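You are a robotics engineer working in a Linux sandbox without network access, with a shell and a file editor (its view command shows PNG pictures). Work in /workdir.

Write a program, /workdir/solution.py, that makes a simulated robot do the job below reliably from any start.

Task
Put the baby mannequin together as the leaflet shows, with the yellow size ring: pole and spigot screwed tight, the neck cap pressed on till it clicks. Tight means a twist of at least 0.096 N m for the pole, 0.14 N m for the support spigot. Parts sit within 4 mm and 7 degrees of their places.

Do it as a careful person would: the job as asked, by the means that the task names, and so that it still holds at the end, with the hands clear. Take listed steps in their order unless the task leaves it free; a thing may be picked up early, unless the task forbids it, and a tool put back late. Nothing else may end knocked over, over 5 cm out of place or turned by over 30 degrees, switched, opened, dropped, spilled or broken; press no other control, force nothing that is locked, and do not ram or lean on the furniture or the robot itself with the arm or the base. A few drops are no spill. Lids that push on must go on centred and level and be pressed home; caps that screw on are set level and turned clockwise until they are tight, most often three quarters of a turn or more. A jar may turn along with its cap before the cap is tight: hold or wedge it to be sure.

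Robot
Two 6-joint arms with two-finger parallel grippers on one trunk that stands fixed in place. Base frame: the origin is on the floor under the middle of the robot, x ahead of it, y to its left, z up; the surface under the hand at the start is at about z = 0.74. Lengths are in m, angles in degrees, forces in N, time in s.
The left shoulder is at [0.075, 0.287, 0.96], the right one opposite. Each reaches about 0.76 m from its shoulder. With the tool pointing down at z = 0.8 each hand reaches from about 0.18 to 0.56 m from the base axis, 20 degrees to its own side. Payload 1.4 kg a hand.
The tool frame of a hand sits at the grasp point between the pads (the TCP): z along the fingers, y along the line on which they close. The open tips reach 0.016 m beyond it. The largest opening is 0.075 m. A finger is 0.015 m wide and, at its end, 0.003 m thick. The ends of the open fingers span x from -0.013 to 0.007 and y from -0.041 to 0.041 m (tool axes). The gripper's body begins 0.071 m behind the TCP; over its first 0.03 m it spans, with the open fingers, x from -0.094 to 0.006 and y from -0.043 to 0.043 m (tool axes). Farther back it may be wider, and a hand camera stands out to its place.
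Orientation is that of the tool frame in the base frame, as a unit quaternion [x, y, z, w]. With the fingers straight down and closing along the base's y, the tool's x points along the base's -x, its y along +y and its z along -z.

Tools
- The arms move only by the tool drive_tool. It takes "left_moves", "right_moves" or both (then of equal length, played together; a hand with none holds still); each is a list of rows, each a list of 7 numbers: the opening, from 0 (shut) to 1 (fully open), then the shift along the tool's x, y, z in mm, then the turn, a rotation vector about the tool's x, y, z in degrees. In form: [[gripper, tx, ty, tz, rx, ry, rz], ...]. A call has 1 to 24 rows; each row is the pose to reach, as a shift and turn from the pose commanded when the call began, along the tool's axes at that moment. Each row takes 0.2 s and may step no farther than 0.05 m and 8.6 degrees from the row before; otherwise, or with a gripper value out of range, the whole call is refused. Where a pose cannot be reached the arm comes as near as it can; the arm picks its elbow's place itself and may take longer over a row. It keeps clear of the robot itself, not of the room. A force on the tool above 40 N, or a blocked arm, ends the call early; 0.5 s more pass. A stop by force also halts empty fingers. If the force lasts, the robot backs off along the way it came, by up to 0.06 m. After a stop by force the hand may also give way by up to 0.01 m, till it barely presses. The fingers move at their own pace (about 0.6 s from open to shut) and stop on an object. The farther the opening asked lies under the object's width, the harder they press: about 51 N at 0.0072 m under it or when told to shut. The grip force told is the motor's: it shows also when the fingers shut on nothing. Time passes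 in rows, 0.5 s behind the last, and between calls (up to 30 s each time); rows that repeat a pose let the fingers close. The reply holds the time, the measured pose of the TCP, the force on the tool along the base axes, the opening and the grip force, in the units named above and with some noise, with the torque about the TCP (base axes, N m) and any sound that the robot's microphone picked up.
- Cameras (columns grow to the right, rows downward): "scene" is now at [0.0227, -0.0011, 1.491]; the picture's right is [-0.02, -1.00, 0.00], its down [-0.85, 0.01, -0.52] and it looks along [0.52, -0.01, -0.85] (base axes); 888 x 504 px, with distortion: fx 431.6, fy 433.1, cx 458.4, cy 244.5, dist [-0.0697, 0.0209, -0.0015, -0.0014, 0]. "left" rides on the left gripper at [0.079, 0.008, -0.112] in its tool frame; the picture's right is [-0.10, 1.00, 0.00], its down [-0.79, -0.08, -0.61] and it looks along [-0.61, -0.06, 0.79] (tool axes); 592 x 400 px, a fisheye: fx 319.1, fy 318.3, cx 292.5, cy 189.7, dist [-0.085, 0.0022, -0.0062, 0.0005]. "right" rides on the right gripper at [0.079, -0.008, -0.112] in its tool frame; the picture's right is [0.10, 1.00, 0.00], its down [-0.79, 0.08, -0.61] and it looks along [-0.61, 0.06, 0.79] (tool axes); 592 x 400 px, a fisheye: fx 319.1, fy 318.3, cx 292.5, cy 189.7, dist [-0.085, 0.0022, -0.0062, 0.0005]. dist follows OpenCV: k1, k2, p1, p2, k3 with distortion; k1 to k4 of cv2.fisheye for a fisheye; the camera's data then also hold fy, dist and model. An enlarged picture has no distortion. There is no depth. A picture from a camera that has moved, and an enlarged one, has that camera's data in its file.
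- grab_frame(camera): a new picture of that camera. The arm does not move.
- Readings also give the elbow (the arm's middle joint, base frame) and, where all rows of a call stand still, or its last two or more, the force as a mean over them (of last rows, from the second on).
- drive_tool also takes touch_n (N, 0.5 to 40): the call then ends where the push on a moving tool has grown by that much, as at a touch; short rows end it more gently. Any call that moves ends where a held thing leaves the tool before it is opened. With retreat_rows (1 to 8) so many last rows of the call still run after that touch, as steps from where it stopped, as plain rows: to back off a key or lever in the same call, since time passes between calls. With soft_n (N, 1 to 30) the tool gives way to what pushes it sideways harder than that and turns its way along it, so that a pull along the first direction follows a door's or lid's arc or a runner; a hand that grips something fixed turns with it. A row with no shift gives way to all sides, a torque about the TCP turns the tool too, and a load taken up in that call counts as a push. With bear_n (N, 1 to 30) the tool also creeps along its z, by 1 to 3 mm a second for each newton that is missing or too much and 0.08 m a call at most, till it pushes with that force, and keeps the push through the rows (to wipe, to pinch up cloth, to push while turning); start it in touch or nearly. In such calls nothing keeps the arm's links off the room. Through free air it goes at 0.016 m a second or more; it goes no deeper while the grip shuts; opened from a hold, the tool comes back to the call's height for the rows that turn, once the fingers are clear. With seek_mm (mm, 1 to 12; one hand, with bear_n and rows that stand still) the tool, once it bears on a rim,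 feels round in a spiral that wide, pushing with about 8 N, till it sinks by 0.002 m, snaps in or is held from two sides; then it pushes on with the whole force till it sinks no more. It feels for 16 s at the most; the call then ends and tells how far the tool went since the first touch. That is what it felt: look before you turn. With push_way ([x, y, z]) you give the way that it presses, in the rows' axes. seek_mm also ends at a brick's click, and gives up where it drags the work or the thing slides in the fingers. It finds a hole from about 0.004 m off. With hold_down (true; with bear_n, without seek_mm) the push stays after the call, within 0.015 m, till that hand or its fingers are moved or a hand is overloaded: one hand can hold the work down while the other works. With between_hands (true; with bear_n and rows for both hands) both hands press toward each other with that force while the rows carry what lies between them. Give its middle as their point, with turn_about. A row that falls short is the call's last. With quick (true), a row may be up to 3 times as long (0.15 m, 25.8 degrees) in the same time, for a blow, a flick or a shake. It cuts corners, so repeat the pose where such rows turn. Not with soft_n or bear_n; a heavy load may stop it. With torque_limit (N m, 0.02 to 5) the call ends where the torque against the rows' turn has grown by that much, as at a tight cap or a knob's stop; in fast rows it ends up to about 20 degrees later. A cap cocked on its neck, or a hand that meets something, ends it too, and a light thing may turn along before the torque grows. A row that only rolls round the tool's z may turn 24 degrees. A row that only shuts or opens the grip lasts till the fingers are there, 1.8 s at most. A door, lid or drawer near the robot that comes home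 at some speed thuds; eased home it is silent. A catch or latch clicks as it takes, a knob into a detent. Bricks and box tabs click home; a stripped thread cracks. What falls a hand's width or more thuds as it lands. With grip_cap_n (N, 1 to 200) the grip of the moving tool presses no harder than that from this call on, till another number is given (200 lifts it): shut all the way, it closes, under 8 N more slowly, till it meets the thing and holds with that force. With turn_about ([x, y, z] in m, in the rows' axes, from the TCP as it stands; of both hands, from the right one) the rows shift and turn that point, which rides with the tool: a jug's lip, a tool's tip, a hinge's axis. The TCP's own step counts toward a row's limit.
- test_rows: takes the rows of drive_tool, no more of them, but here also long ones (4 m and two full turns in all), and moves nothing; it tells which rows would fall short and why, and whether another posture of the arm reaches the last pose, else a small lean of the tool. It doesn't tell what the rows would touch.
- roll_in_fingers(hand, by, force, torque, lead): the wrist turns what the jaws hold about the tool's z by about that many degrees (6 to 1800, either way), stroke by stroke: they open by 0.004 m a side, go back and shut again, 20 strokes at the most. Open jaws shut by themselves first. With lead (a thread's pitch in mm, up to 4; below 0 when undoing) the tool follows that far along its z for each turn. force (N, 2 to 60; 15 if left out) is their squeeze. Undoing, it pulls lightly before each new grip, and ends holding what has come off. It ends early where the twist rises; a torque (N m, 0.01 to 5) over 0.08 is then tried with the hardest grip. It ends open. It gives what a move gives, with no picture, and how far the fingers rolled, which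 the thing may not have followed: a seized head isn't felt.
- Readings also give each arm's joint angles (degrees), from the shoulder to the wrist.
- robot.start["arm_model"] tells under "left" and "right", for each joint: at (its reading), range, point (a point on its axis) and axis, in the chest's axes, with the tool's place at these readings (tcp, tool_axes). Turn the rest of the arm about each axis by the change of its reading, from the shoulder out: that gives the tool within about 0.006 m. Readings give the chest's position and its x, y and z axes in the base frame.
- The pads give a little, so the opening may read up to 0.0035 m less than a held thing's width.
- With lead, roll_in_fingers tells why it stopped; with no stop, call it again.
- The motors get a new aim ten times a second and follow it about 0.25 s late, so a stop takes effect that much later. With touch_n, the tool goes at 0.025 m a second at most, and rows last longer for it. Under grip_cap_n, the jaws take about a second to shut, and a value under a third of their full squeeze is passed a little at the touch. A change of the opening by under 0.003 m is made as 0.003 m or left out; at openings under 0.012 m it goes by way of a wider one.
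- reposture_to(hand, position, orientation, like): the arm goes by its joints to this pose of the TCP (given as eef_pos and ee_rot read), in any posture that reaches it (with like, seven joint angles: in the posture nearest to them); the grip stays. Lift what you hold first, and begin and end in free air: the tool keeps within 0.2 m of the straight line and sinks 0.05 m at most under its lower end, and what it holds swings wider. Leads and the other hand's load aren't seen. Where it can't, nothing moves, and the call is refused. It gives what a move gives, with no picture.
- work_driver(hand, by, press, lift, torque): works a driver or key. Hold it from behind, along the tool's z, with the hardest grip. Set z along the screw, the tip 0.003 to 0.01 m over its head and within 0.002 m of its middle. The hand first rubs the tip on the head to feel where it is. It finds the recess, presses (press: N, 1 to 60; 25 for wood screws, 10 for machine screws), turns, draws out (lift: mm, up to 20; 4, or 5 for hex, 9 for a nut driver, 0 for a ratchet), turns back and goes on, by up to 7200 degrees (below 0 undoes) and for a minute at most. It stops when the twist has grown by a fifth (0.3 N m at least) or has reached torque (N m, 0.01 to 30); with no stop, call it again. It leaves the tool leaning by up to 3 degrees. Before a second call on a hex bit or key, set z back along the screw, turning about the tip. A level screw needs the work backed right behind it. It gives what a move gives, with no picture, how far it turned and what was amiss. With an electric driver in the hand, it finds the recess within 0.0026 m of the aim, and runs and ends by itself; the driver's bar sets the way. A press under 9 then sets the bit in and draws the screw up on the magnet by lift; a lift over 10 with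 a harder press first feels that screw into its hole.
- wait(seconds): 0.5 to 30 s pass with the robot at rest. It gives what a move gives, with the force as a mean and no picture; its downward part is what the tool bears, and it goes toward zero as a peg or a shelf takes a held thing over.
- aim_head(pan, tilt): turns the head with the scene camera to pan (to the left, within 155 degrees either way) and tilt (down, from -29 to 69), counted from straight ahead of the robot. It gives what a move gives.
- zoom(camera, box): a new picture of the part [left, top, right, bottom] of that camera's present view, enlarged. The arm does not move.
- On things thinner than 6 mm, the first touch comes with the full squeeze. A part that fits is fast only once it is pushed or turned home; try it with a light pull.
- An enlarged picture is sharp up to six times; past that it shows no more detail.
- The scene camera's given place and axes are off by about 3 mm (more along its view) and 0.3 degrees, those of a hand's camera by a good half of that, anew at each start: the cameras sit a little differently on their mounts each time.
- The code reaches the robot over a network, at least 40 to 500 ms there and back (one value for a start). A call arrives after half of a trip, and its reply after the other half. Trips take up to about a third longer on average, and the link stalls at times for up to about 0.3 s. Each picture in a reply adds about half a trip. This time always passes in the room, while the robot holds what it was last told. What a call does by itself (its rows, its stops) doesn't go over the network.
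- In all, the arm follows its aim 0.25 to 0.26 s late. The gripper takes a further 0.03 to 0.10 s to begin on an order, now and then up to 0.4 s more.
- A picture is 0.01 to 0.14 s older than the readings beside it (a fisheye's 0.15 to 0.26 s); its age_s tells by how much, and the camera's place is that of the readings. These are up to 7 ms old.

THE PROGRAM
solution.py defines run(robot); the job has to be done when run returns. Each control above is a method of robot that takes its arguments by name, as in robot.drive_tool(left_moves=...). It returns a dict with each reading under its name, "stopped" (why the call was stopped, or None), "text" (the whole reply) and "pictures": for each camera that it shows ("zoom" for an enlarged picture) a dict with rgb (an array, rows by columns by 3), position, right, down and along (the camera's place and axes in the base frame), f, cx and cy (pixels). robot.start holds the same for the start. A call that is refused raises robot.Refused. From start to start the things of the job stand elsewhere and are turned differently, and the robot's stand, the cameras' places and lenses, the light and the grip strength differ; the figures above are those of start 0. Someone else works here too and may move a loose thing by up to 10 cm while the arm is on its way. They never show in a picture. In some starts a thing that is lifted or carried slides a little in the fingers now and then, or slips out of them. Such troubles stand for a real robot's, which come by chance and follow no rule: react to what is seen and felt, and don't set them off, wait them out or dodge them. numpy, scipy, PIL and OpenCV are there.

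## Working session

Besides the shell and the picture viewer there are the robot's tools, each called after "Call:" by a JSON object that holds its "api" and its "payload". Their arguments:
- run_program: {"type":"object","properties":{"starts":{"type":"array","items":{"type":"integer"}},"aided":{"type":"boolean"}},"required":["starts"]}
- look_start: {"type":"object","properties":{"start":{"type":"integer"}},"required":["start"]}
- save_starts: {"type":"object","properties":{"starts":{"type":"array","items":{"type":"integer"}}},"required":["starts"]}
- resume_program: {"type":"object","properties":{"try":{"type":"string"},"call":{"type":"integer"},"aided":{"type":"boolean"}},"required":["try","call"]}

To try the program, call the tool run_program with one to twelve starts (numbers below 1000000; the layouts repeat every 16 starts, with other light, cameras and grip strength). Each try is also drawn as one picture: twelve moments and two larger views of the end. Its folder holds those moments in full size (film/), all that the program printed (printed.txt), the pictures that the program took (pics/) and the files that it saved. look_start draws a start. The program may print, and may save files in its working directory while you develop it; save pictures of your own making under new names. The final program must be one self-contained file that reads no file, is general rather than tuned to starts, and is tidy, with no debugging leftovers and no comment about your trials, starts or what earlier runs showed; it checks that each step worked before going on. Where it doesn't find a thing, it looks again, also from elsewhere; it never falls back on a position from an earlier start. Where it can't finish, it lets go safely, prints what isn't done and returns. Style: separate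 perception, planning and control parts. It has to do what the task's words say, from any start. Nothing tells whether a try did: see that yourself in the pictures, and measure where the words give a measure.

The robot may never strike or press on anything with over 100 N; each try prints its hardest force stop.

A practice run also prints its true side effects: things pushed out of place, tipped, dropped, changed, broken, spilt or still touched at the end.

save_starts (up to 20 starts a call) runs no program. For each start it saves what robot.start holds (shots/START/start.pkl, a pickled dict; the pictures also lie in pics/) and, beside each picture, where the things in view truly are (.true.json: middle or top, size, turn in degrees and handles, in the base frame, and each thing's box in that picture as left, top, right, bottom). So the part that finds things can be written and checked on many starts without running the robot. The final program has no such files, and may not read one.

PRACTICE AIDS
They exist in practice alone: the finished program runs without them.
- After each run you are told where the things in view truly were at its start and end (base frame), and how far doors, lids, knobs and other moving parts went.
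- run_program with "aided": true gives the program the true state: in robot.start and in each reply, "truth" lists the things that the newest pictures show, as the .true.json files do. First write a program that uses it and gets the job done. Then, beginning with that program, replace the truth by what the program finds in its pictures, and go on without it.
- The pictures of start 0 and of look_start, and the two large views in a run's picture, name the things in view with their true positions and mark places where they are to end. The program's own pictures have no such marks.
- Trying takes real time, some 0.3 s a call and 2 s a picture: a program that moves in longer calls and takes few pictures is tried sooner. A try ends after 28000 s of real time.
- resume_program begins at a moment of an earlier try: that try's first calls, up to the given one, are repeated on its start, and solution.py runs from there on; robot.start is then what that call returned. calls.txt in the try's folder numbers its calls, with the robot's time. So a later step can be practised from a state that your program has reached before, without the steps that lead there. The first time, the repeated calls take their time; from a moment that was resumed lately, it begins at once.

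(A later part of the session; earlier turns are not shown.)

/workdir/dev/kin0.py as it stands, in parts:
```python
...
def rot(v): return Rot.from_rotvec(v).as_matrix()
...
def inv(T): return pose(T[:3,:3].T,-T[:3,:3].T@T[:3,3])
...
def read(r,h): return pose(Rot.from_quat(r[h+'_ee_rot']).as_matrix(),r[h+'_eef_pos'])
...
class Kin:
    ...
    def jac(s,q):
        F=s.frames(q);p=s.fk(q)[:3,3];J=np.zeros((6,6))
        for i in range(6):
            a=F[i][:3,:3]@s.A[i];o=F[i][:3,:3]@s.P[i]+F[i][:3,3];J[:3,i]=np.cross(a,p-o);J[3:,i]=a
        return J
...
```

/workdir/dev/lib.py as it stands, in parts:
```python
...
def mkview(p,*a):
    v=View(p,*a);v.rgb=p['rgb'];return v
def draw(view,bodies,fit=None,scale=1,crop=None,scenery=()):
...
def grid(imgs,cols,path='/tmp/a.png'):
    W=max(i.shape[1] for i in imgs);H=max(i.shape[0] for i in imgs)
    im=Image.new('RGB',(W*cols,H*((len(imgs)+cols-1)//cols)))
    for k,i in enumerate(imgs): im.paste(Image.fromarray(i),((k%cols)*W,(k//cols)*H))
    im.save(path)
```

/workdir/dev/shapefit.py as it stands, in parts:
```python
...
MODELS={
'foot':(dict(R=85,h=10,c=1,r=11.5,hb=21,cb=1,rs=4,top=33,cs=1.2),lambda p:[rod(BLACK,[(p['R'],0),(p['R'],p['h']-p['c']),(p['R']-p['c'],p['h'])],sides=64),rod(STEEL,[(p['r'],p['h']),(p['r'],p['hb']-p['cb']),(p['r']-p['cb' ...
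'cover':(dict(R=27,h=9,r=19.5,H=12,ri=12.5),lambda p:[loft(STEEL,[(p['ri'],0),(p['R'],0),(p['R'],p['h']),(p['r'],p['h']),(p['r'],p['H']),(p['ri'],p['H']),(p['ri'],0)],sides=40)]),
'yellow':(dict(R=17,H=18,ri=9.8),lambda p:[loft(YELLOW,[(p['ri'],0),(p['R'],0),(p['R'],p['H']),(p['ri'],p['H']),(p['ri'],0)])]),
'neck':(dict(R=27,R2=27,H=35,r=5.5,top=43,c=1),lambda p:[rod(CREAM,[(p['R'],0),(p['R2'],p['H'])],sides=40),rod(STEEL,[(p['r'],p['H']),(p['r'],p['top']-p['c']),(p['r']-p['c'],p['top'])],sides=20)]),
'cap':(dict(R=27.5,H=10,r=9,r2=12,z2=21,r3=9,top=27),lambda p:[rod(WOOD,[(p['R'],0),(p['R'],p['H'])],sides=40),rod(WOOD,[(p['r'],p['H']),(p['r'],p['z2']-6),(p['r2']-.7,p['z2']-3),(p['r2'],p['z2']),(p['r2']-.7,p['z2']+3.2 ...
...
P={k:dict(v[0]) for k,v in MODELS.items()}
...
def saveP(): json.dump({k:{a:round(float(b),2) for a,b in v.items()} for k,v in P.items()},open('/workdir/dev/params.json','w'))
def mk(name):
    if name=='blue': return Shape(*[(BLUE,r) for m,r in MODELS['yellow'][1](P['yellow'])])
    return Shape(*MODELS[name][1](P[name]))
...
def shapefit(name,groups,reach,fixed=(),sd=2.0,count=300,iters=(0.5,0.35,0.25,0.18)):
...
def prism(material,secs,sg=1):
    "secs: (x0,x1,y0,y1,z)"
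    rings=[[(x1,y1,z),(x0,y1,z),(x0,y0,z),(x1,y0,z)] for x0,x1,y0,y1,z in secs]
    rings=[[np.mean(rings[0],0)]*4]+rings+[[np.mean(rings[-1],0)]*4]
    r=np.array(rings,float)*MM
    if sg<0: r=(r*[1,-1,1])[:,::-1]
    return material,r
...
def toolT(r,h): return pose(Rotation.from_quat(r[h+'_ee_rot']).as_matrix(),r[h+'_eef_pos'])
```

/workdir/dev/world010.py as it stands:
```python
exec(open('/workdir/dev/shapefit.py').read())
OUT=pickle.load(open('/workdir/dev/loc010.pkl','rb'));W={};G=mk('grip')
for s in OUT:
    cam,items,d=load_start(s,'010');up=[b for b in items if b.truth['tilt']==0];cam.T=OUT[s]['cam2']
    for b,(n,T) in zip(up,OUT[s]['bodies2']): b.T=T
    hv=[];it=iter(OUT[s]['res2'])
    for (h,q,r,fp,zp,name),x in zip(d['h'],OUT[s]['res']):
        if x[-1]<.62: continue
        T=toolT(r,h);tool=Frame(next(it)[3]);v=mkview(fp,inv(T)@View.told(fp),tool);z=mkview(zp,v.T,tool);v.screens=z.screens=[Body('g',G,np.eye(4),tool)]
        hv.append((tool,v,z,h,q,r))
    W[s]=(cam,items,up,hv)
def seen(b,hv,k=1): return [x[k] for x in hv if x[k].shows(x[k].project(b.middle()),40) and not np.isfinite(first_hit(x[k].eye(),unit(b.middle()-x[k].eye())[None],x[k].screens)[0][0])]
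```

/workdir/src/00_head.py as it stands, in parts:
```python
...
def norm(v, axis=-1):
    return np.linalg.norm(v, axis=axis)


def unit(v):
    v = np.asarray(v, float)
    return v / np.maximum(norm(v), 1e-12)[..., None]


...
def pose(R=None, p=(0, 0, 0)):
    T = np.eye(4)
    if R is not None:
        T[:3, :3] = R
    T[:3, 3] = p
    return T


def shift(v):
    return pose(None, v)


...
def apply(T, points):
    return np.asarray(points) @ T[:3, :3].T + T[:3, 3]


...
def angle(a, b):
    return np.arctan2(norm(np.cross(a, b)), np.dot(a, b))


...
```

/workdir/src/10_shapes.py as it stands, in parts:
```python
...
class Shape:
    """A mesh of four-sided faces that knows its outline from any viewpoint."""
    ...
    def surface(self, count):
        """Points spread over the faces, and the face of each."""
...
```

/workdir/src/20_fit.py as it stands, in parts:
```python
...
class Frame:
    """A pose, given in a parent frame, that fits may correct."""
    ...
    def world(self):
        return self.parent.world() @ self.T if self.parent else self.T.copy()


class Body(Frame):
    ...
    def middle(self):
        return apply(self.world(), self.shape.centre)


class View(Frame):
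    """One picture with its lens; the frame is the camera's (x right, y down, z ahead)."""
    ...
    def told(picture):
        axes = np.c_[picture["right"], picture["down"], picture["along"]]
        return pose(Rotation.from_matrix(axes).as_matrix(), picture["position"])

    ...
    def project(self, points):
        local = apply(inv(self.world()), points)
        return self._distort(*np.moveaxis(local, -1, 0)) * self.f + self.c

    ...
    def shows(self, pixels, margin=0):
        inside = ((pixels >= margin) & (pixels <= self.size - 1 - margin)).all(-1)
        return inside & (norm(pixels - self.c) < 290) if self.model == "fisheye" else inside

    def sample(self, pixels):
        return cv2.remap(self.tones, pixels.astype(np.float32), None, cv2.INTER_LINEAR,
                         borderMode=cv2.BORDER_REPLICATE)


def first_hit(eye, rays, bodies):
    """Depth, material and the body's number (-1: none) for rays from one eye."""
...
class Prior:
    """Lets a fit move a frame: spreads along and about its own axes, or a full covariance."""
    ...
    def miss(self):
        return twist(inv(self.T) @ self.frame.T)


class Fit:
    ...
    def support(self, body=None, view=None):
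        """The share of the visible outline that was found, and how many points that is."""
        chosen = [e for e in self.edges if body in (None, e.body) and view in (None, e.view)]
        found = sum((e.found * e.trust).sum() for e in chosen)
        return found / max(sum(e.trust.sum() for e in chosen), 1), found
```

View /tmp/a.png

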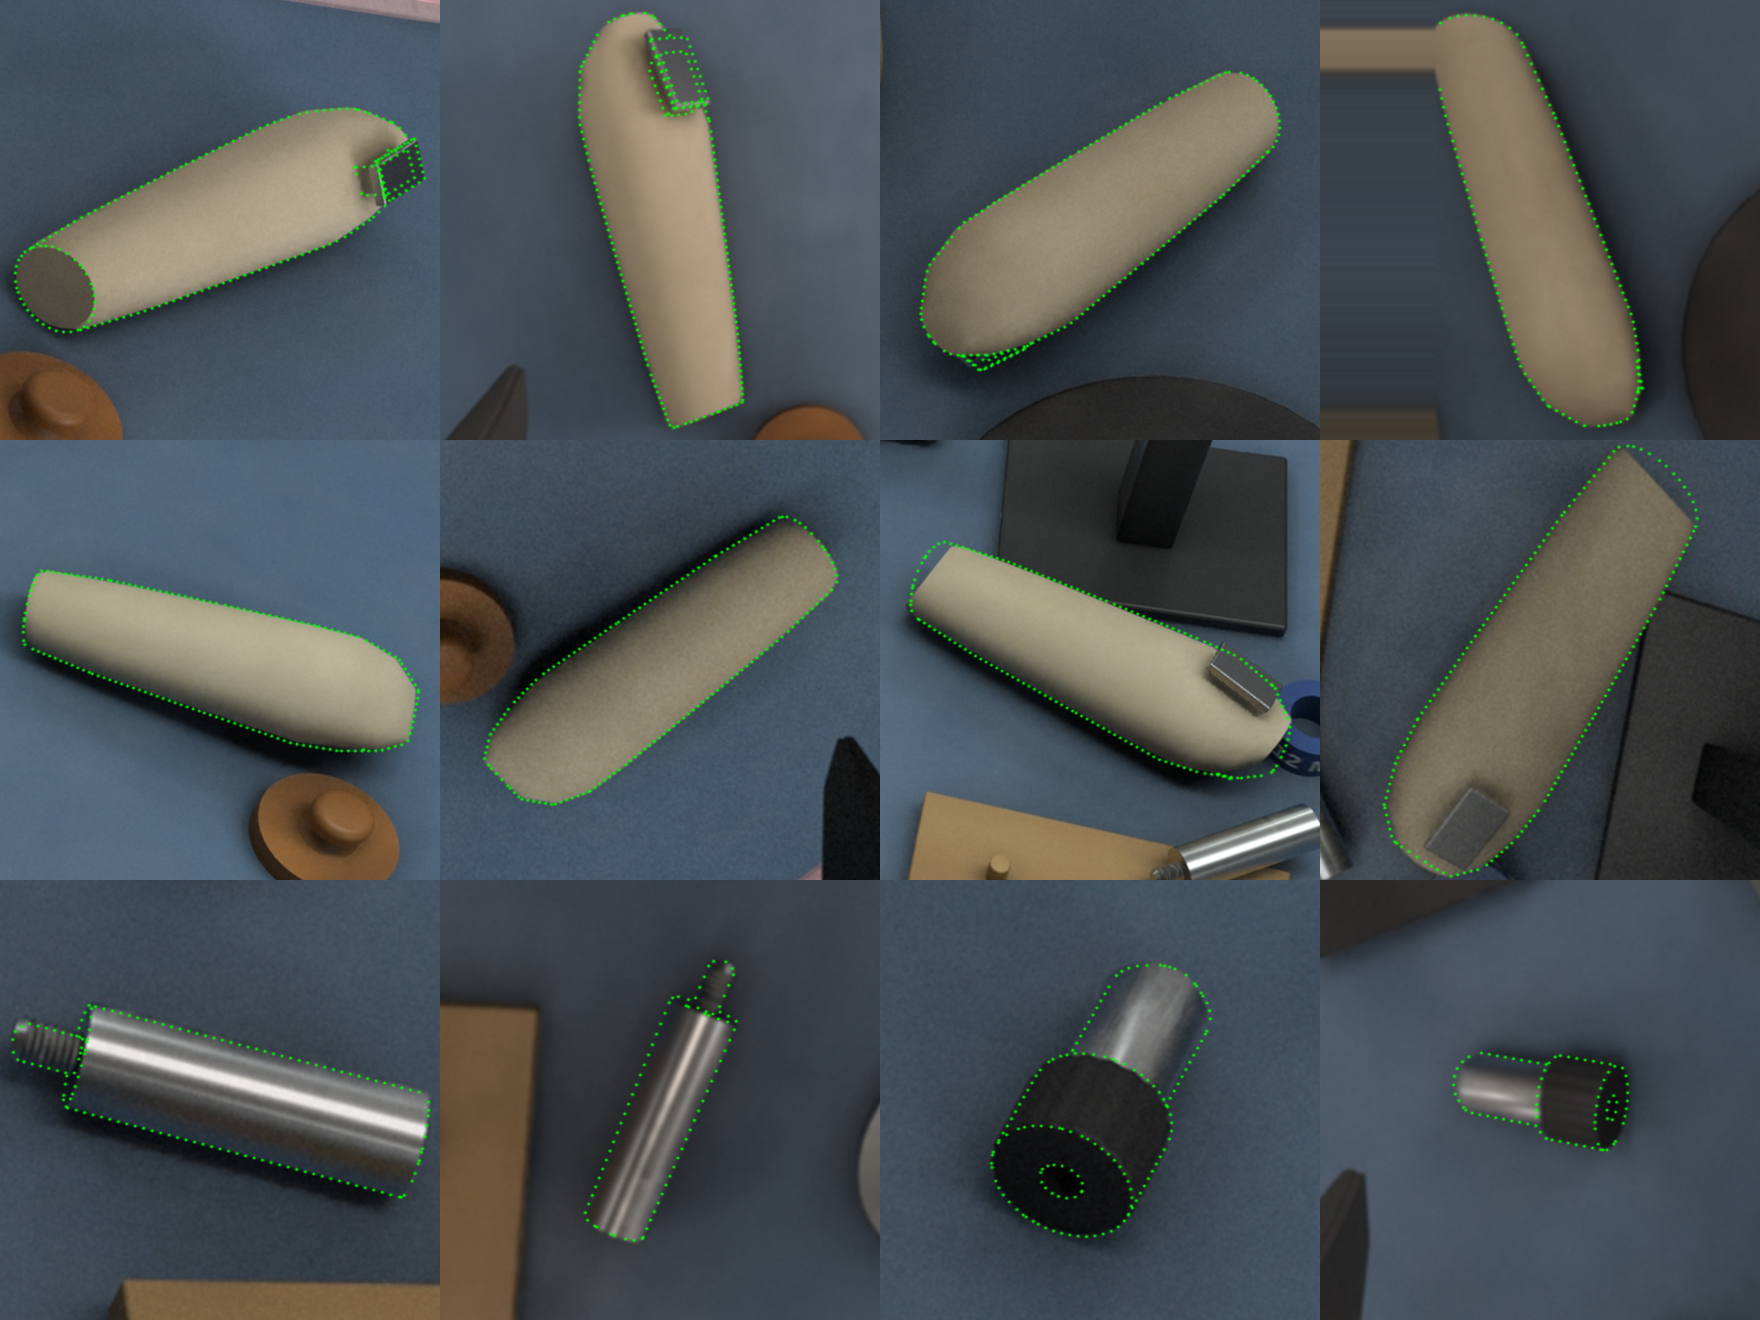

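```bash
cd /workdir; ls runs/00[2-7]*; head -c 1500 runs/007_start0/calls.txt; echo; head -c 1500 runs/007_start0/printed.txt; python - <<'E'
import pickle,glob
for f in sorted(glob.glob('runs/00[2-7]*/*.pkl')):
    d=pickle.load(open(f,'rb'));print(f,type(d),len(d), (list(d.keys())[:10] if isinstance(d,dict) else [type(x) for x in d[0]]))
E
```

```text
runs/002_start5:
calls.txt
film
film.png
pics
printed.txt
solution.py

runs/003_start5:
calls.txt
film
film.png
pics
printed.txt
solution.py

runs/004_start0:
calls.txt
film
film.png
pics
printed.txt
solution.py

runs/005_start0:
calls.txt
film
film.png
log.pkl
pics
printed.txt
solution.py

runs/005_start3:
calls.txt
film
film.png
log.pkl
pics
printed.txt
solution.py

runs/006_start0:
calls.txt
film
film.png
log.pkl
pics
printed.txt
solution.py

runs/007_start0:
calls.txt
film
film.png
pics
printed.txt
solution.py
1 2.0 s reposture_to
2 3.7 s reposture_to
3 5.0 s aim_head
4 5.2 s grab_frame
5 6.8 s reposture_to
6 7.9 s wait
7 8.1 s grab_frame
8 8.4 s zoom
9 9.6 s reposture_to
10 10.7 s wait
11 10.9 s grab_frame
12 11.1 s zoom
13 12.2 s reposture_to
14 13.4 s wait
15 13.6 s grab_frame
16 13.9 s zoom
17 15.4 s reposture_to
18 16.6 s wait
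19 16.8 s grab_frame
20 17.1 s zoom
21 19.0 s reposture_to
22 20.1 s wait
23 20.3 s grab_frame
24 20.5 s zoom
25 21.8 s reposture_to
26 23.0 s wait
27 23.2 s grab_frame
28 23.5 s zoom
29 25.4 s reposture_to
30 26.9 s reposture_to
31 28.1 s wait
32 28.2 s grab_frame
33 28.5 s zoom
34 29.9 s reposture_to
35 31.1 s wait
36 31.2 s grab_frame
37 31.5 s zoom
38 33.2 s reposture_to
39 34.4 s wait
40 34.6 s grab_frame
41 34.9 s zoom
42 36.6 s reposture_to
43 37.8 s wait
44 38.0 s grab_frame
45 38.2 s zoom

no [ 0.601 -0.433  0.763] 0 0 0 None
ok [ 0.601 -0.433  0.763] -20 35 0
no [ 0.601 -0.433  0.763] 0 0 80 None
no [ 0.601 -0.433  0.763] 0 0 -90 None
no [ 0.63  -0.234  0.88 ] 0 10 0 None
ok [ 0.63  -0.234  0.85 ] 10 40 0
ok [ 0.36  -0.222  0.75 ] 0 0 0
ok [ 0.419 -0.164  0.75 ] 0 0 80
ok [ 0.419 -0.164  0.75 ] 0 0 -80
ok [0.409 0.007 0.76 ] 45 30 0
ok [0.4   0.425 0.84 ] 0 0 0
ok [0.4   0.425 0.82 ] 0 25 0
ok [0.5  0.4  0.84] 0 0 90
ok [0.462 0.229 0.8  ] 0 25 0
runs/005_start0/log.pkl <class 'list'> 111 [<class 'dict'>, <class 'dict'>]
runs/005_start3/log.pkl <class 'list'> 111 [<class 'dict'>, <class 'dict'>]
runs/006_start0/log.pkl <class 'list'> 137 [<class 'str'>, <class 'int'>, <class 'dict'>, <class 'float'>, <class 'dict'>]
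```

```bash
cd /workdir; export OMP_NUM_THREADS=1 OPENBLAS_NUM_THREADS=1; cat > /tmp/t.py <<'E'
exec(open('/workdir/dev/shapefit.py').read())
sys.path.insert(0,'dev');import kin0
st=pickle.load(open('shots/0/start.pkl','rb'))
for s in (16,21):
  d=pickle.load(open(f'runs/010_start{s}/log.pkl','rb'))
  for hh in HANDS:
    K=kin0.Kin(st,hh);E=[];Tq=[]
    for h,qc,r,fp,zp,name in d['h']:
        if h!=hh: continue
        q=np.radians(np.delete(r[h+'_joint angles'],2));J=K.jac(q)
        tau=J.T@np.r_[r[h+'_force'],r[h+'_torque']]
        E.append(np.degrees(qc-q));Tq.append(tau)
    E=np.array(E);Tq=np.array(Tq)
    for j in range(6):
        A=np.c_[Tq[:,j],np.ones(len(E))];c=np.linalg.lstsq(A,E[:,j],rcond=None)[0]
        print(s,hh,j,'deg/Nm',c.round(2),'res',np.std(A@c-E[:,j]).round(2),'sd',E[:,j].std().round(2),'max',np.abs(E[:,j]).max().round(2))
print(d['h'][0][2])
E
python /tmp/t.py
```

```text
16 left 0 deg/Nm [ 0.12 -0.05] res 0.25 sd 0.25 max 0.43
16 left 1 deg/Nm [ 3.23 -0.4 ] res 0.57 sd 1.25 max 1.75
16 left 2 deg/Nm [-0.92 -0.02] res 0.29 sd 0.94 max 1.44
16 left 3 deg/Nm [1.36 0.07] res 0.83 sd 1.25 max 1.7
16 left 4 deg/Nm [-4.19 -0.16] res 0.71 sd 0.81 max 1.07
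16 left 5 deg/Nm [-1.46 -0.  ] res 0.93 sd 0.95 max 1.26
16 right 0 deg/Nm [-0.1  -0.09] res 0.29 sd 0.3 max 0.56
16 right 1 deg/Nm [ 1.88 -0.02] res 0.82 sd 1.12 max 1.75
16 right 2 deg/Nm [-0.89 -0.07] res 0.39 sd 0.97 max 1.49
16 right 3 deg/Nm [ 0.55 -0.18] res 0.83 sd 0.91 max 1.26
16 right 4 deg/Nm [-2.25  0.03] res 0.8 sd 0.86 max 1.09
16 right 5 deg/Nm [-3.97 -0.07] res 0.76 sd 0.94 max 1.27
21 left 0 deg/Nm [-0.25  0.01] res 0.22 sd 0.23 max 0.4
21 left 1 deg/Nm [ 1.34 -0.21] res 1.04 sd 1.19 max 1.59
21 left 2 deg/Nm [-0.86  0.07] res 0.45 sd 0.96 max 1.45
21 left 3 deg/Nm [ 0.77 -0.22] res 0.73 sd 0.95 max 1.4
21 left 4 deg/Nm [-3.34 -0.  ] res 0.92 sd 0.96 max 1.24
21 left 5 deg/Nm [-0.83 -0.12] res 0.89 sd 0.9 max 1.19
21 right 0 deg/Nm [-0.18 -0.05] res 0.21 sd 0.21 max 0.37
21 right 1 deg/Nm [ 2.39 -0.6 ] res 0.8 sd 1.41 max 1.83
21 right 2 deg/Nm [-0.94 -0.07] res 0.32 sd 1.12 max 1.56
21 right 3 deg/Nm [0.97 0.03] res 1.05 sd 1.31 max 2.62
21 right 4 deg/Nm [-2.91 -0.  ] res 0.73 sd 0.8 max 1.21
21 right 5 deg/Nm [-1.33  0.07] res 0.85 sd 0.87 max 1.23
{'stopped': None, 'time': 11.9, 'left_eef_pos': [0.3627, 0.3658, 0.9877], 'left_ee_rot': [0.697, -0.689, 0.197, 0.03], 'left_force': [0.2, -0.1, 1.6], 'left_mean force': [-0.3, -0.03, 1.16], 'left_torque': [0.02, 0.03, -0.03], 'left_width': 0.0749, 'left_finger_force': 0.1, 'left_joint angles': [-31.1, 7.6, 0.0, 100.9, 69.1, 67.0, 60.1], 'left_elbow': [0.1071, 0.328, 1.222], 'right_eef_pos': [0.1521, -0.5578, 0.999], 'right_ee_rot': [0.007, 1.0, -0.01, -0.003], 'right_force': [0.7, -2.0, 1.6], 'right_mean force': [1.1, -1.88, 0.78], 'right_torque': [-0.08, -0.02, 0.01], 'right_width': 0.0749, 'right_finger_force': 0.2, 'right_joint angles': [-61.8, 3.7, 0.0, 96.5, 79.0, 90.8, -61.0], 'right_elbow': [0.0782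, -0.333, 1.2229], 'chest position': [-0.0001, -0.0002, 0.96], 'chest axes': [[1.0, 0.0, 0.0], [0.0, 1.0, 0.0], [0.0, 0.0, 1.0]], 'head pan, tilt': [8.0, 56.1], 'truth': [{'name': 'mannequin foot', 'centre': [0.5, 0.12, 0.756], 'size': [0.17, 0.17, 0.033], 'yaw': -90.0, 'tilt': 0, 'foot_top_z': [0.74, 0.773]}, {'name': 'cover ring', 'centre': [0.354, 0.022, 0.746], 'size': [0.054, 0.054, 0.012], 'yaw': 27.0, 'tilt': 0, 'foot_top_z': [0.74, 0.752]}, {'name': 'yellow size ring', 'centre': [0.683, 0.089, 0.749], 'size': [0.034, 0.034, 0.018], 'yaw': -60.0, 'tilt': 0, 'foot_top_z': [0.74, 0.758]}, {'name': 'hip piece', 'centre': [0.4, 0.34, 0.807], 'size': [0.156, 0.118, 0.134], 'yaw': -80.0, 'tilt': 0, 'foot_top_z': [0.74, 0.874]}, {'name': 'waist piece', 'centre': [0.575, 0.347, 0.787], 'size': [0.15, 0.12, 0.094], 'yaw': -104.0, 'tilt': 0, 'foot_top_z': [0.74, 0.834]}, {'name': 'chest piece', 'centre': [0.566, 0.549, 0.809], 'size': [0.166, 0.114, 0.137], 'yaw': 45.0, 'tilt': 0, 'foot_top_z': [0.74, 0.877]}, {'name': 'neck piece', 'centre': [0.709, -0.109, 0.761], 'size': [0.054, 0.054, 0.043], 'yaw': 80.0, 'tilt': 0, 'foot_top_z': [0.74, 0.783]}, {'name': 'mannequin arm', 'centre': [0.558, -0.34, 0.762], 'size': [0.078, 0.05, 0.144], 'yaw': 72.0, 'tilt': 67, 'foot_top_z': [0.698, 0.826]}, {'name': 'mannequin arm', 'centre': [0.492, -0.115, 0.763], 'size': [0.078, 0.05, 0.144], 'yaw': 109.0, 'tilt': 103, 'foot_top_z': [0.704, 0.823]}, {'name': 'pole', 'centre': [0.412, -0.167, 0.761], 'size': [0.018, 0.018, 0.066], 'yaw': -152.0, 'tilt': 90, 'foot_top_z': [0.751, 0.771]}, {'name': 'support spigot', 'centre': [0.613, -0.022, 0.752], 'size': [0.027, 0.027, 0.054], 'yaw': -14.0, 'tilt': 95, 'foot_top_z': [0.732, 0.771]}, {'name': 'neck cap', 'centre': [0.488, -0.379, 0.753],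 'size': [0.055, 0.055, 0.027], 'yaw': 115.0, 'tilt': 0, 'foot_top_z': [0.74, 0.767]}]}
```

```bash
cd /workdir; cat runs/006_start0/solution.py | tail -50; cut -c1-150 runs/006_start0/printed.txt | head -150
```

```text
    def frames(s,q):
        T=np.eye(4);out=[]
        for P,A,a in zip(s.P,s.A,q):
            R=rot(A*a);T=T@pose(R,P-R@P);out.append(T)
        return out
    def fk(s,q): return s.frames(q)[-1]@pose(s.R0,s.P[5]+s.R0@s.off)
    def jac(s,q):
        F=s.frames(q);p=s.fk(q)[:3,3];J=np.zeros((6,6))
        for i in range(6):
            a=F[i][:3,:3]@s.A[i];o=F[i][:3,:3]@s.P[i]+F[i][:3,3];J[:3,i]=np.cross(a,p-o);J[3:,i]=a
        return J
    def ik(s,T):
        W=T[:3,3]-T[:3,:3]@s.off-s.base;az=np.arctan2(W[1],W[0])
        M=rot([0,0,-az])@T[:3,:3]@s.R0.T
        b=-s.sg*np.arccos(np.clip(M[1,1],-1,1));sb=np.sign(b)
        phi=np.arctan2(M[0,1]*sb,M[2,1]*sb)%(2*np.pi);q7=np.arctan2(M[1,0]*sb,-M[1,2]*sb)
        x=np.hypot(W[0],W[1])-.02-.074*np.sin(phi);z=W[2]-.074*np.cos(phi)
        L1,L2,k=.264,np.hypot(.06,.245),np.arctan2(.06,.245)
        c=(x*x+z*z-L1*L1-L2*L2)/(2*L1*L2)
        if abs(c)>1: return None
        e=np.arccos(c);q2=np.arctan2(x,z)-np.arctan2(L2*np.sin(e),L1+L2*c);q4=e+k
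        return np.array([-s.sg*az,q2,q4,phi-q2-q4,abs(b),q7])
    def ok(s,q,m=0): return q is not None and bool(np.all(q>s.lim[:,0]+m) and np.all(q<s.lim[:,1]-m))
def row(T0,T,g):
    D=inv(T0)@T;return [float(g)]+[float(x) for x in np.r_[D[:3,3]*1000,np.degrees(rvec(D[:3,:3]))]]
CAM={'left':(np.array([.079,.008,-.112]),np.array([[-.10,1,0],[-.79,-.08,-.61],[-.61,-.06,.79]]).T),
     'right':(np.array([.079,-.008,-.112]),np.array([[.10,1,0],[-.79,.08,-.61],[-.61,.06,.79]]).T)}
def slim(r): return {k:v for k,v in r.items() if k not in('pictures','text')}
def run(robot):
    rng=np.random.default_rng(1)
    K={h:Kin(robot.start,h) for h in('left','right')}
    log=[];cmd={};q0={}
    for h,s,pos,tilt in(('left',1,[.5,.2,1.0],35),('right',-1,[.42,-.2,.9],0)):
        cmd[h]=pose(tool_R(-10*s,tilt),pos);r=goto(robot,h,cmd[h]);q0[h]=K[h].ik(cmd[h])
    def go(tag,ds):
        rows={}
        for h in K:
            Ts=[K[h].fk(q0[h]+np.radians(d)*np.array([1,1,-1,1,1,1])) for d in ds];rows[h]=[row(cmd[h],T,1) for T in Ts];cmd[h]=Ts[-1]
        r=robot.drive_tool(left_moves=rows['left'],right_moves=rows['right'])
        log.append((tag,ds[-1],{h:np.degrees(K[h].ik(read(r,h))-q0[h])*np.array([1,1,-1,1,1,1]) for h in K},r['time'],slim(r)))
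    go('ramp',[0])
    for d in np.r_[np.arange(0,4,.15),np.arange(4,-3,-.15)]: go('ramp',[d])
    go('x',[-2,-1,0])
    for a in np.r_[np.arange(.6,3.2,.15)]: go('pulse',[a,0])
    for a in -np.r_[np.arange(.6,3.2,.15)]: go('pulse',[a,0])
    for e in [0,0,0,.1,.2,.3,.4,.5,.6,.7,.8,.9,1.]:
        go('rep',[-2,-4,-4,-3+e,-2+e,-1+e,-.5+e,e])
    for e in [0,0,.1,.2,.3,.4,.5,.6,.7,.8,.9,1.]:
        go('dith',[e+a*(-1)**i for i,a in enumerate(np.linspace(2.2,0,14))]+[e])
    pickle.dump(log,open('log.pkl','wb'))
```

```bash
cd /workdir; python - <<'E'
import pickle,numpy as np
np.set_printoptions(precision=2,suppress=True,linewidth=170)
L=pickle.load(open('runs/006_start0/log.pkl','rb'))
prev=None
for i,(tag,d,q,t,r) in enumerate(L):
    if tag in('pulse','dith') or (tag=='ramp' and i%3==0 and i<45): print(tag,round(float(d),2),q['left'],q['right'])
E
```

```text
ramp 0.0 [-0.24 -0.87 -1.19  1.02 -0.19  0.97] [-0.36 -0.57 -1.17  0.76 -0.25  1.15]
ramp 0.3 [-0.18 -0.79 -1.07  1.05 -0.3   0.94] [-0.3  -0.57 -1.12  0.69 -0.23  1.21]
ramp 0.75 [ 0.24 -0.72 -0.45  1.03 -0.02  1.14] [ 0.35 -0.48 -0.35  0.84 -0.02  1.18]
ramp 1.2 [0.78 0.02 0.2  1.07 0.1  1.05] [ 0.56 -0.52 -0.34  0.77  0.01  1.15]
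ramp 1.65 [1.29 0.57 0.64 1.16 0.73 1.13] [1.28 0.28 0.62 1.08 0.79 1.19]
ramp 2.1 [1.79 1.19 1.45 1.17 1.37 1.42] [1.59 0.49 0.72 1.04 1.12 1.27]
ramp 2.55 [2.07 1.36 1.61 1.28 1.54 1.77] [2.24 0.9  1.13 1.39 1.63 1.71]
ramp 3.0 [2.76 1.79 1.99 1.46 2.23 2.27] [2.6  1.32 1.53 1.69 1.9  2.3 ]
ramp 3.45 [3.15 2.25 2.18 2.   2.69 2.69] [3.07 2.07 2.37 2.44 2.69 2.78]
ramp 3.9 [3.64 2.42 2.69 2.32 3.33 3.11] [3.45 2.51 2.91 2.95 2.82 3.17]
ramp 3.7 [3.66 2.57 2.83 2.69 3.39 3.15] [3.66 2.68 3.07 3.22 2.98 3.17]
ramp 3.25 [3.42 2.62 2.91 2.71 3.32 3.16] [3.41 2.58 3.   3.1  2.9  3.14]
ramp 2.8 [3.3  2.53 2.84 2.58 3.14 2.97] [3.21 2.7  3.21 3.17 2.8  3.05]
ramp 2.35 [2.95 2.5  2.8  2.6  3.29 3.05] [2.97 2.71 3.25 3.18 2.8  2.93]
ramp 1.9 [2.5  2.38 2.67 2.52 2.9  2.95] [2.48 2.75 2.81 2.92 2.76 3.02]
pulse 0.0 [-0.14 -0.82 -0.94 -1.08 -0.77 -0.88] [ 0.01 -0.45 -0.9  -0.66 -0.55 -0.42]
pulse 0.0 [-0.   -0.8  -0.88 -0.93 -0.57 -0.69] [-0.05 -0.44 -0.33 -0.2  -0.41 -0.37]
pulse 0.0 [ 0.03 -0.86 -0.91 -0.75 -0.42 -0.58] [-0.05 -0.38 -0.13 -0.03 -0.3  -0.26]
pulse 0.0 [-0.08 -0.58 -0.43 -0.43 -0.46 -0.55] [ 0.07 -0.33 -0.03  0.04 -0.19 -0.25]
pulse 0.0 [-0.09 -0.68 -0.57 -0.58 -0.24 -0.27] [ 0.12 -0.43 -0.18 -0.13 -0.17 -0.21]
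pulse 0.0 [-0.07 -0.55 -0.4  -0.43 -0.24 -0.25] [ 0.14 -0.43 -0.14 -0.07 -0.05 -0.19]
pulse 0.0 [-0.04 -0.56 -0.46 -0.48 -0.26 -0.34] [ 0.16 -0.4  -0.09  0.06 -0.07 -0.17]
pulse 0.0 [ 0.28 -0.31 -0.43 -0.52  0.17 -0.02] [ 0.22 -0.21  0.39  0.26  0.06  0.13]
pulse 0.0 [ 0.33 -0.32 -0.46 -0.54  0.19  0.02] [ 0.37 -0.25  0.33  0.37  0.15  0.16]
pulse 0.0 [ 0.41 -0.25 -0.36 -0.39  0.23  0.1 ] [ 0.52 -0.32  0.2   0.12  0.31  0.08]
pulse 0.0 [ 0.5  -0.17 -0.29 -0.4   0.25  0.06] [ 0.61 -0.06  0.43  0.32  0.38  0.4 ]
pulse 0.0 [ 0.51 -0.02 -0.16 -0.28  0.34  0.42] [ 0.6  -0.03  0.4   0.4   0.47  0.5 ]
pulse 0.0 [ 0.67 -0.14 -0.44 -0.4   0.65  0.47] [ 0.8  -0.12  0.32  0.44  0.58  0.59]
pulse 0.0 [ 0.38 -0.   -0.23 -0.23  0.64  0.43] [ 0.76 -0.24  0.11  0.36  0.7   0.66]
pulse 0.0 [0.19 0.32 0.42 0.26 0.7  0.47] [1.   0.39 1.15 0.92 0.79 0.78]
pulse 0.0 [0.3  0.48 0.57 0.37 0.85 0.54] [0.88 0.47 1.15 0.96 0.88 0.89]
pulse 0.0 [0.36 0.44 0.36 0.23 1.03 0.66] [0.82 0.62 1.39 1.19 0.97 1.06]
pulse 0.0 [0.34 0.66 0.73 0.53 1.15 0.75] [0.72 0.56 0.73 0.9  0.79 0.97]
pulse 0.0 [-0.04  0.61  0.66  0.46  0.72  0.5 ] [0.37 0.69 0.21 0.56 0.62 0.74]
pulse 0.0 [-0.11  0.6   0.06  0.43  0.46  0.41] [0.27 0.63 0.19 0.45 0.42 0.52]
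pulse 0.0 [-0.07  0.6   0.05  0.43  0.45  0.33] [0.17 0.59 0.12 0.4  0.31 0.42]
pulse 0.0 [-0.2   0.67  0.14  0.53  0.25  0.26] [ 0.18  0.59 -0.03  0.24  0.31  0.42]
pulse 0.0 [-0.16  0.67  0.02  0.42  0.21  0.08] [-0.02  0.69  0.11  0.36  0.07  0.22]
pulse 0.0 [-0.31  0.66  0.04  0.44  0.13 -0.04] [-0.05  0.67  0.1   0.37  0.07  0.08]
pulse 0.0 [-0.29  0.68  0.08  0.45 -0.   -0.1 ] [-0.09  0.63 -0.04  0.16  0.09  0.15]
pulse 0.0 [-0.37  0.63  0.    0.32  0.11 -0.1 ] [-0.14  0.58 -0.12  0.13  0.09  0.1 ]
pulse 0.0 [-0.68  0.58 -0.22  0.11 -0.43 -0.37] [-0.22  0.56 -0.55 -0.29 -0.02 -0.2 ]
pulse 0.0 [-0.58  0.5  -0.99 -0.36 -0.43 -0.39] [-0.39  0.59 -0.53 -0.35 -0.25 -0.26]
pulse 0.0 [-0.38  0.61 -0.75 -0.14 -0.51 -0.4 ] [-0.44  0.54 -0.64 -0.54 -0.34 -0.19]
pulse 0.0 [-0.36  0.54 -0.8  -0.22 -0.49 -0.39] [-0.51  0.54 -0.71 -0.63 -0.45 -0.38]
pulse 0.0 [-0.5   0.54 -0.75 -0.17 -0.59 -0.61] [-0.37  0.66 -0.51 -0.44 -0.47 -0.47]
pulse 0.0 [-0.47  0.27 -0.94 -0.35 -0.7  -0.68] [-0.7   0.53 -0.72 -0.65 -0.56 -0.57]
pulse 0.0 [-0.42  0.3  -0.88 -0.34 -0.99 -0.9 ] [-0.32  0.27 -1.49 -1.17 -0.68 -0.54]
pulse 0.0 [-0.7   0.34 -0.6  -0.22 -1.06 -0.92] [-0.46  0.06 -1.81 -1.33 -0.9  -0.79]
pulse 0.0 [-0.49 -0.17 -0.81 -0.26 -0.83 -0.92] [-0.35  0.09 -1.2  -0.97 -0.87 -0.68]
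pulse 0.0 [-0.5  -0.34 -1.14 -0.32 -0.99 -1.  ] [-0.36 -0.11 -1.08 -0.76 -0.85 -0.8 ]
dith 0.0 [-0.02  0.01 -0.73 -0.26  0.25  0.19] [ 0.1  -0.11 -0.15  0.11  0.21  0.34]
dith 0.0 [-0.07  0.04 -0.5  -0.22  0.09  0.05] [ 0.11 -0.06 -0.29  0.14  0.17  0.24]
dith 0.1 [ 0.15  0.07 -0.5  -0.21  0.43  0.16] [ 0.38 -0.02  0.06  0.25  0.32  0.4 ]
dith 0.2 [ 0.16  0.12 -0.11 -0.13  0.36  0.18] [ 0.37 -0.07 -0.32 -0.06  0.43  0.51]
dith 0.3 [ 0.26  0.13 -0.09 -0.12  0.42  0.27] [ 0.34 -0.05 -0.06  0.18  0.43  0.47]
dith 0.4 [ 0.3   0.26  0.06 -0.1   0.44  0.3 ] [ 0.51 -0.12 -0.38  0.07  0.52  0.53]
dith 0.5 [0.55 0.46 0.25 0.17 0.8  0.57] [ 0.62 -0.13 -0.38 -0.01  0.65  0.64]
dith 0.6 [ 0.58  0.38 -0.46 -0.09  0.74  0.52] [0.62 0.   0.1  0.36 0.77 0.86]
dith 0.7 [ 0.65  0.43 -0.35 -0.01  0.92  0.65] [0.89 0.11 0.25 0.43 0.88 1.02]
dith 0.8 [ 0.85  0.35 -0.46 -0.15  0.91  0.74] [0.85 0.25 0.64 0.92 0.95 1.09]
dith 0.9 [ 0.99  0.64 -0.1   0.05  1.11  0.93] [0.96 0.38 0.47 0.76 1.04 1.1 ]
dith 1.0 [1.05 0.8  0.33 0.22 1.27 0.94] [1.07 0.43 0.14 0.76 1.2  1.22]
```

```bash
cd /workdir; export OMP_NUM_THREADS=1 OPENBLAS_NUM_THREADS=1; cat > /tmp/t.py <<'E'
exec(open('/workdir/dev/shapefit.py').read())
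G=mk('grip');ims=[]
for s,h in ((0,'left'),(3,'right')):
    st=pickle.load(open(f'shots/{s}/start.pkl','rb'));p=st['pictures'][h];T=toolT(st,h)
    v=mkview(p);b=Body('g',G,T)
    v.rgb=(255*(v.rgb/255.)**.6).astype(np.uint8)
    ims.append(draw(v,[b],scale=2.2)[260:880,150:1150])
grid(ims,1)
E
python /tmp/t.py
```

```text
(no output)
```

View /tmp/a.png

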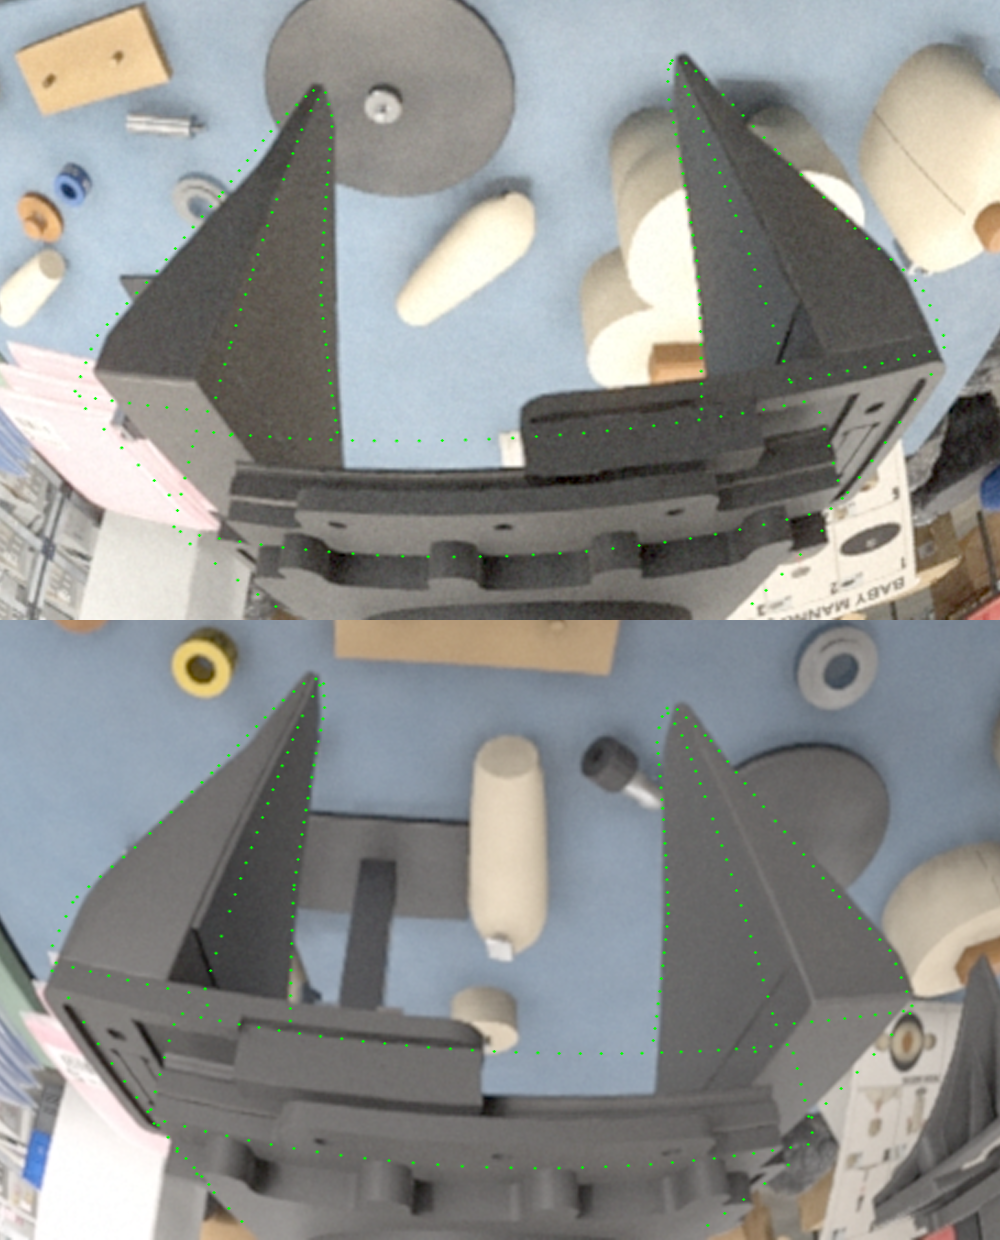

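```bash
cd /workdir; export OMP_NUM_THREADS=1 OPENBLAS_NUM_THREADS=1; cat >> dev/shapefit.py <<'E'
def fingers(p,w=74.9):
    return [prism(BLACK,[(p[f'l{i}'],p[f'h{i}'],w/2+p[f'i{i}'],w/2+p[f't{i}'],p[f'z{i}']) for i in range(6)],sg) for sg in(1,-1)]
MODELS['fing']=(dict(z0=-54,l0=-60,h0=6,t0=25,i0=0,z1=-40,l1=-42,h1=6,t1=19,i1=0,z2=-20,l2=-24,h2=6,t2=11,i2=0,z3=0,l3=-11,h3=5,t3=5,i3=0,z4=13,l4=-4,h4=4,t4=3,i4=0,z5=16,l5=-2,h5=2,t5=2,i5=0),fingers)
P['fing']=dict(MODELS['fing'][0]);P['fing'].update(json.load(open('/workdir/dev/params.json')).get('fing',{}))
E
cat > /tmp/t.py <<'E'
exec(open('/workdir/dev/shapefit.py').read())
groups=[];G=mk('fing')
body=Shape(box(BLACK,(-94,8),(-70,70),(-85,-53)))
for d in sorted(glob.glob('shots/*/start.pkl')):
    st=pickle.load(open(d,'rb'))
    for h in HANDS:
        p=st['pictures'][h];T=toolT(st,h)
        tool=Frame(T);v=mkview(p,inv(T)@View.told(p),tool);b=Body('g',G,np.eye(4),tool);v.screens=[Body('b',body,np.eye(4),tool)]
        groups.append(([v],b,[Prior(v,[.0017]*3+[.003]*3)],[]))
for reach in(.006,.004,.003,.002,.0015,.001):
    r=shapefit('fing',groups,reach,['z0','z1','z2','z3','z4','z5','i0','i1','i2','i3','i4','i5'],sd=1,count=300,iters=(.4,.25))
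print(r);saveP()
M=np.array([g[2][0].miss() for g in groups]);print(len(M),M[::2].mean(0)*1e3,M[1::2].mean(0)*1e3,M.std(0)*1e3)
print(np.round([inv(g[1].world())[:3]@g[0][0].world()[:,3] for g in groups[:4]],4))
ims=[]
for i in(0,7):
    v=groups[i][0][0];v.rgb=(255*(v.rgb/255.)**.6).astype(np.uint8);ims.append(draw(v,[groups[i][1]],scale=2.2)[270:700,150:1150])
grid(ims,1)
E
rm /tmp/a.png; python /tmp/t.py
```

```text
fing sup 0.71 l0=-60.0? h0=12.0 t0=18.5 l1=-42.3? h1=10.7 t1=14.4 l2=-31.0 h2=8.7 t2=8.0 l3=-18.4 h3=6.5 t3=4.8 l4=-7.6 h4=6.2 t4=3.2 l5=-4.4 h5=6.1 t5=2.3
38 [-0.526 -0.546  0.562  0.542  4.284  3.295] [ 0.792 -1.143  1.729  0.716 -0.937 -1.244] [1.105 1.03  1.864 1.549 3.053 2.695]
[[ 0.079  0.006 -0.108]
 [ 0.078 -0.006 -0.11 ]
 [ 0.077  0.007 -0.11 ]
 [ 0.079 -0.006 -0.112]]
```

View /tmp/a.png

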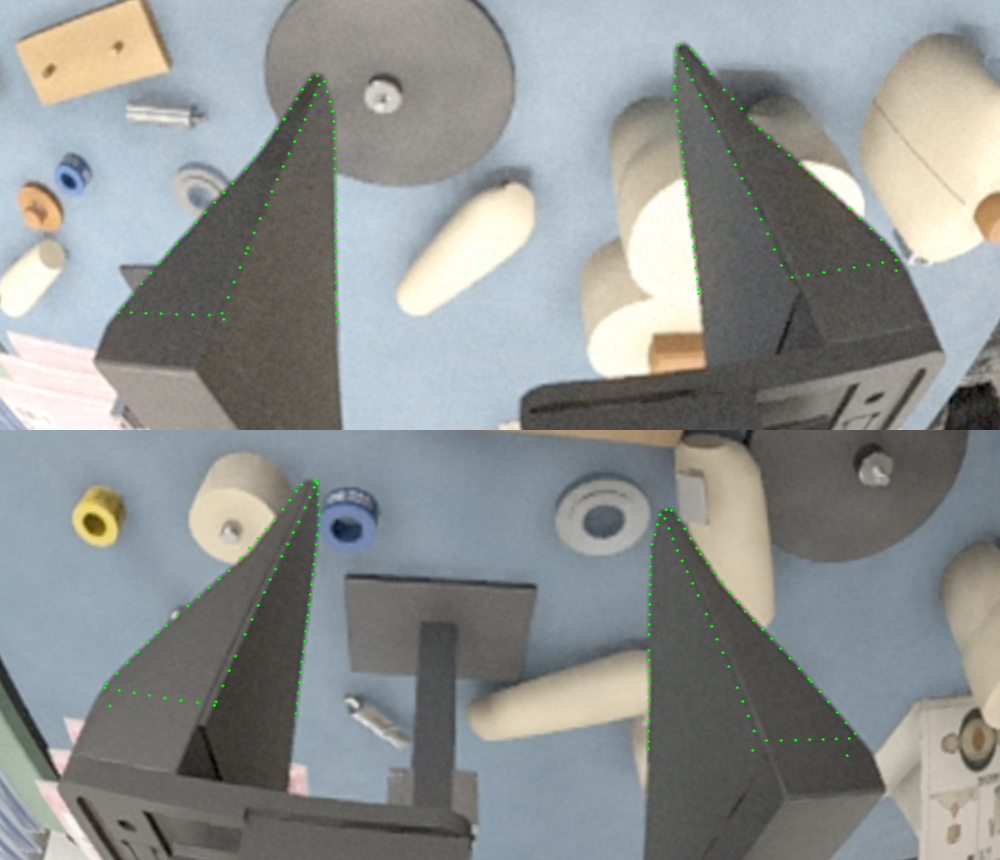

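```bash
cd /workdir; export OMP_NUM_THREADS=1 OPENBLAS_NUM_THREADS=1; cat > /tmp/t.py <<'E'
exec(open('/workdir/dev/world010.py').read())
P['arm'].update(tt=3,tw=8,tl=23,sw=3.5,s0=2,s1=20)
groups=[];sh=mk('arm')
def region(v,b):
    pts,f=b.shape.surface(1500);W=apply(b.world(),pts);n=b.shape.normals[f]@b.world()[:3,:3].T
    ok=(unit(v.eye()-W)*n).sum(1)>.4;px=v.project(W);ok&=v.shows(px,2)
    d,m,o=first_hit(v.eye(),unit(W-v.eye()),[b]);ok&=d>norm(W-v.eye())-.001
    t=v.sample(px[None])[0][:,0];cr=ok&(m==CREAM);stl=ok&(m==STEEL)
    if cr.sum()<20: return 0
    ref=np.median(t[cr]);return ((t[stl]<ref-.17).sum()-(t[stl]>ref-.17).sum()-(t[cr]<ref-.25).sum())/ok.sum()
for s,(cam,items,up,hv) in W.items():
  for b in items:
    if b.name!='arm': continue
    b.shape=sh
    c=np.array(b.truth['centre']);vs=[b.view]+seen(b,hv,2);best=[]
    for yaw in np.arange(0,360,20)*DEG:
      for roll in np.arange(0,360,30)*DEG:
        R=rot(UP*yaw)@rot(EY*np.pi/2)@rot(UP*roll)@(rot(EY*13*DEG))
        if abs(np.degrees(angle(R[:,2],UP))-b.truth['tilt'])>14: continue
        b.T=pose(R,c-R@b.shape.centre)
        w=b.view.project(apply(b.T,b.shape.surface(200)[0]));t=b.view.sample(w[None])[0][:,0];best.append((np.mean(t),yaw,roll,b.T))
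    best.sort(key=lambda x:-x[0]);res=[]
    for _,yaw,roll,T in best[:24]:
        mid=Frame(T@shift(b.shape.centre));b.parent=mid;b.T=shift(-b.shape.centre)
        f=Fit(vs[:5],[b],[Prior(mid,[.003]*3+[.3]*3)],up,reach=.015,count=60);res.append((f.support()[0]+3*np.mean([region(v,b) for v in vs[:5]]),b.world(),f.support()[0]));b.parent=None
    res.sort(key=lambda x:-x[0]);b.T=res[0][1];print(s,b.name,len(vs),b.truth['tilt'],np.degrees(angle(b.T[:3,2],UP)),np.round([(r[0],r[2]) for r in res[:3]],2).tolist(),b.middle()-c, b.T[2,:3])
    groups.append((vs,b,[Prior(b,[.005]*3+[.1]*3)],up))
for reach in(.005,.003,.003,.002,.002,.0015,.001):
    r=shapefit('arm',groups,reach,['tt','sw','s0','s1'],sd=1.,count=400,iters=(.4,.25))
print(r)
sh=mk('arm');print(sh.corners.min(0),sh.corners.max(0))
for vs,b,_,up in groups: print(b.middle()-b.truth['centre'],np.degrees(angle(b.T[:3,2],UP)),b.truth['tilt'],apply(b.T,sh.corners)[:,2].min())
saveP();pickle.dump([b.T for _,b,_,_ in groups],open('dev/arms010.pkl','wb'))
ims=[]
for vs,b,_,up in groups:
    c=apply(b.T,[0.004,0,.012])
    def score(v): 
        d,m,o=first_hit(v.eye(),unit(c-v.eye())[None],[b]+v.screens);return (m[0]==STEEL)*v.shows(v.project(c),30)*v.f[0]/norm(c-v.eye())
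    for v in sorted(vs,key=lambda v:-score(v))[:3]:
        k=9000/(v.f[0]/norm(c-v.eye()));img=draw(v,[b],scenery=up,scale=k);ims.append(cv2.getRectSubPix(img,(400,400),tuple(float(x) for x in v.project(c)*k)))
grid(ims[:3]+ims[9:12],3)
E
rm /tmp/a.png; python /tmp/t.py
```

```text
16 arm 5 99 96.11723670697302 [[0.78, 0.7], [0.78, 0.71], [0.76, 0.7]] [-0.001 -0.001  0.   ] [-0.622  0.776 -0.107]
16 arm 8 67 68.83646444613757 [[0.73, 0.81], [0.72, 0.81], [0.72, 0.8]] [-0.001  0.001 -0.001] [ 0.932 -0.037  0.361]
21 arm 9 67 68.85497604699489 [[0.74, 0.79], [0.73, 0.78], [0.73, 0.78]] [-0.    -0.    -0.002] [ 0.933 -0.006  0.361]
21 arm 16 103 102.65010043957166 [[0.74, 0.7], [0.74, 0.7], [0.51, 0.53]] [ 0.    -0.001  0.001] [-0.95  -0.224 -0.219]
arm sup 0.78 a0=15.5 b0=16.9 z0=-106.5 c0=59.8 a1=18.9 b1=19.8 z1=-88.9? c1=55.2 a2=22.3 b2=23.2 z2=-39.4? c2=41.9 a3=24.2 b3=25.2 z3=-0.9 c3=31.4 a4=22.5 b4=23.9 z4=17.5 c4=29.1 a5=17.2 b5=20.1 z5=30.2 c5=25.1 a6=9.0 b6=11.7 z6=38.7 c6=18.6 tw=7.3 tl=27.1
[ 0.    -0.025 -0.106] [0.075 0.025 0.039]
[-0. -0.  0.] 98.32508649863871 99 0.738434806102337
[-0.     0.001 -0.   ] 68.1187142002166 67 0.738846564697126
[-0.     0.    -0.001] 67.99115590850013 67 0.7389763984581864
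[ 0. -0.  0.] 102.31621635430857 103 0.73855852975262
```

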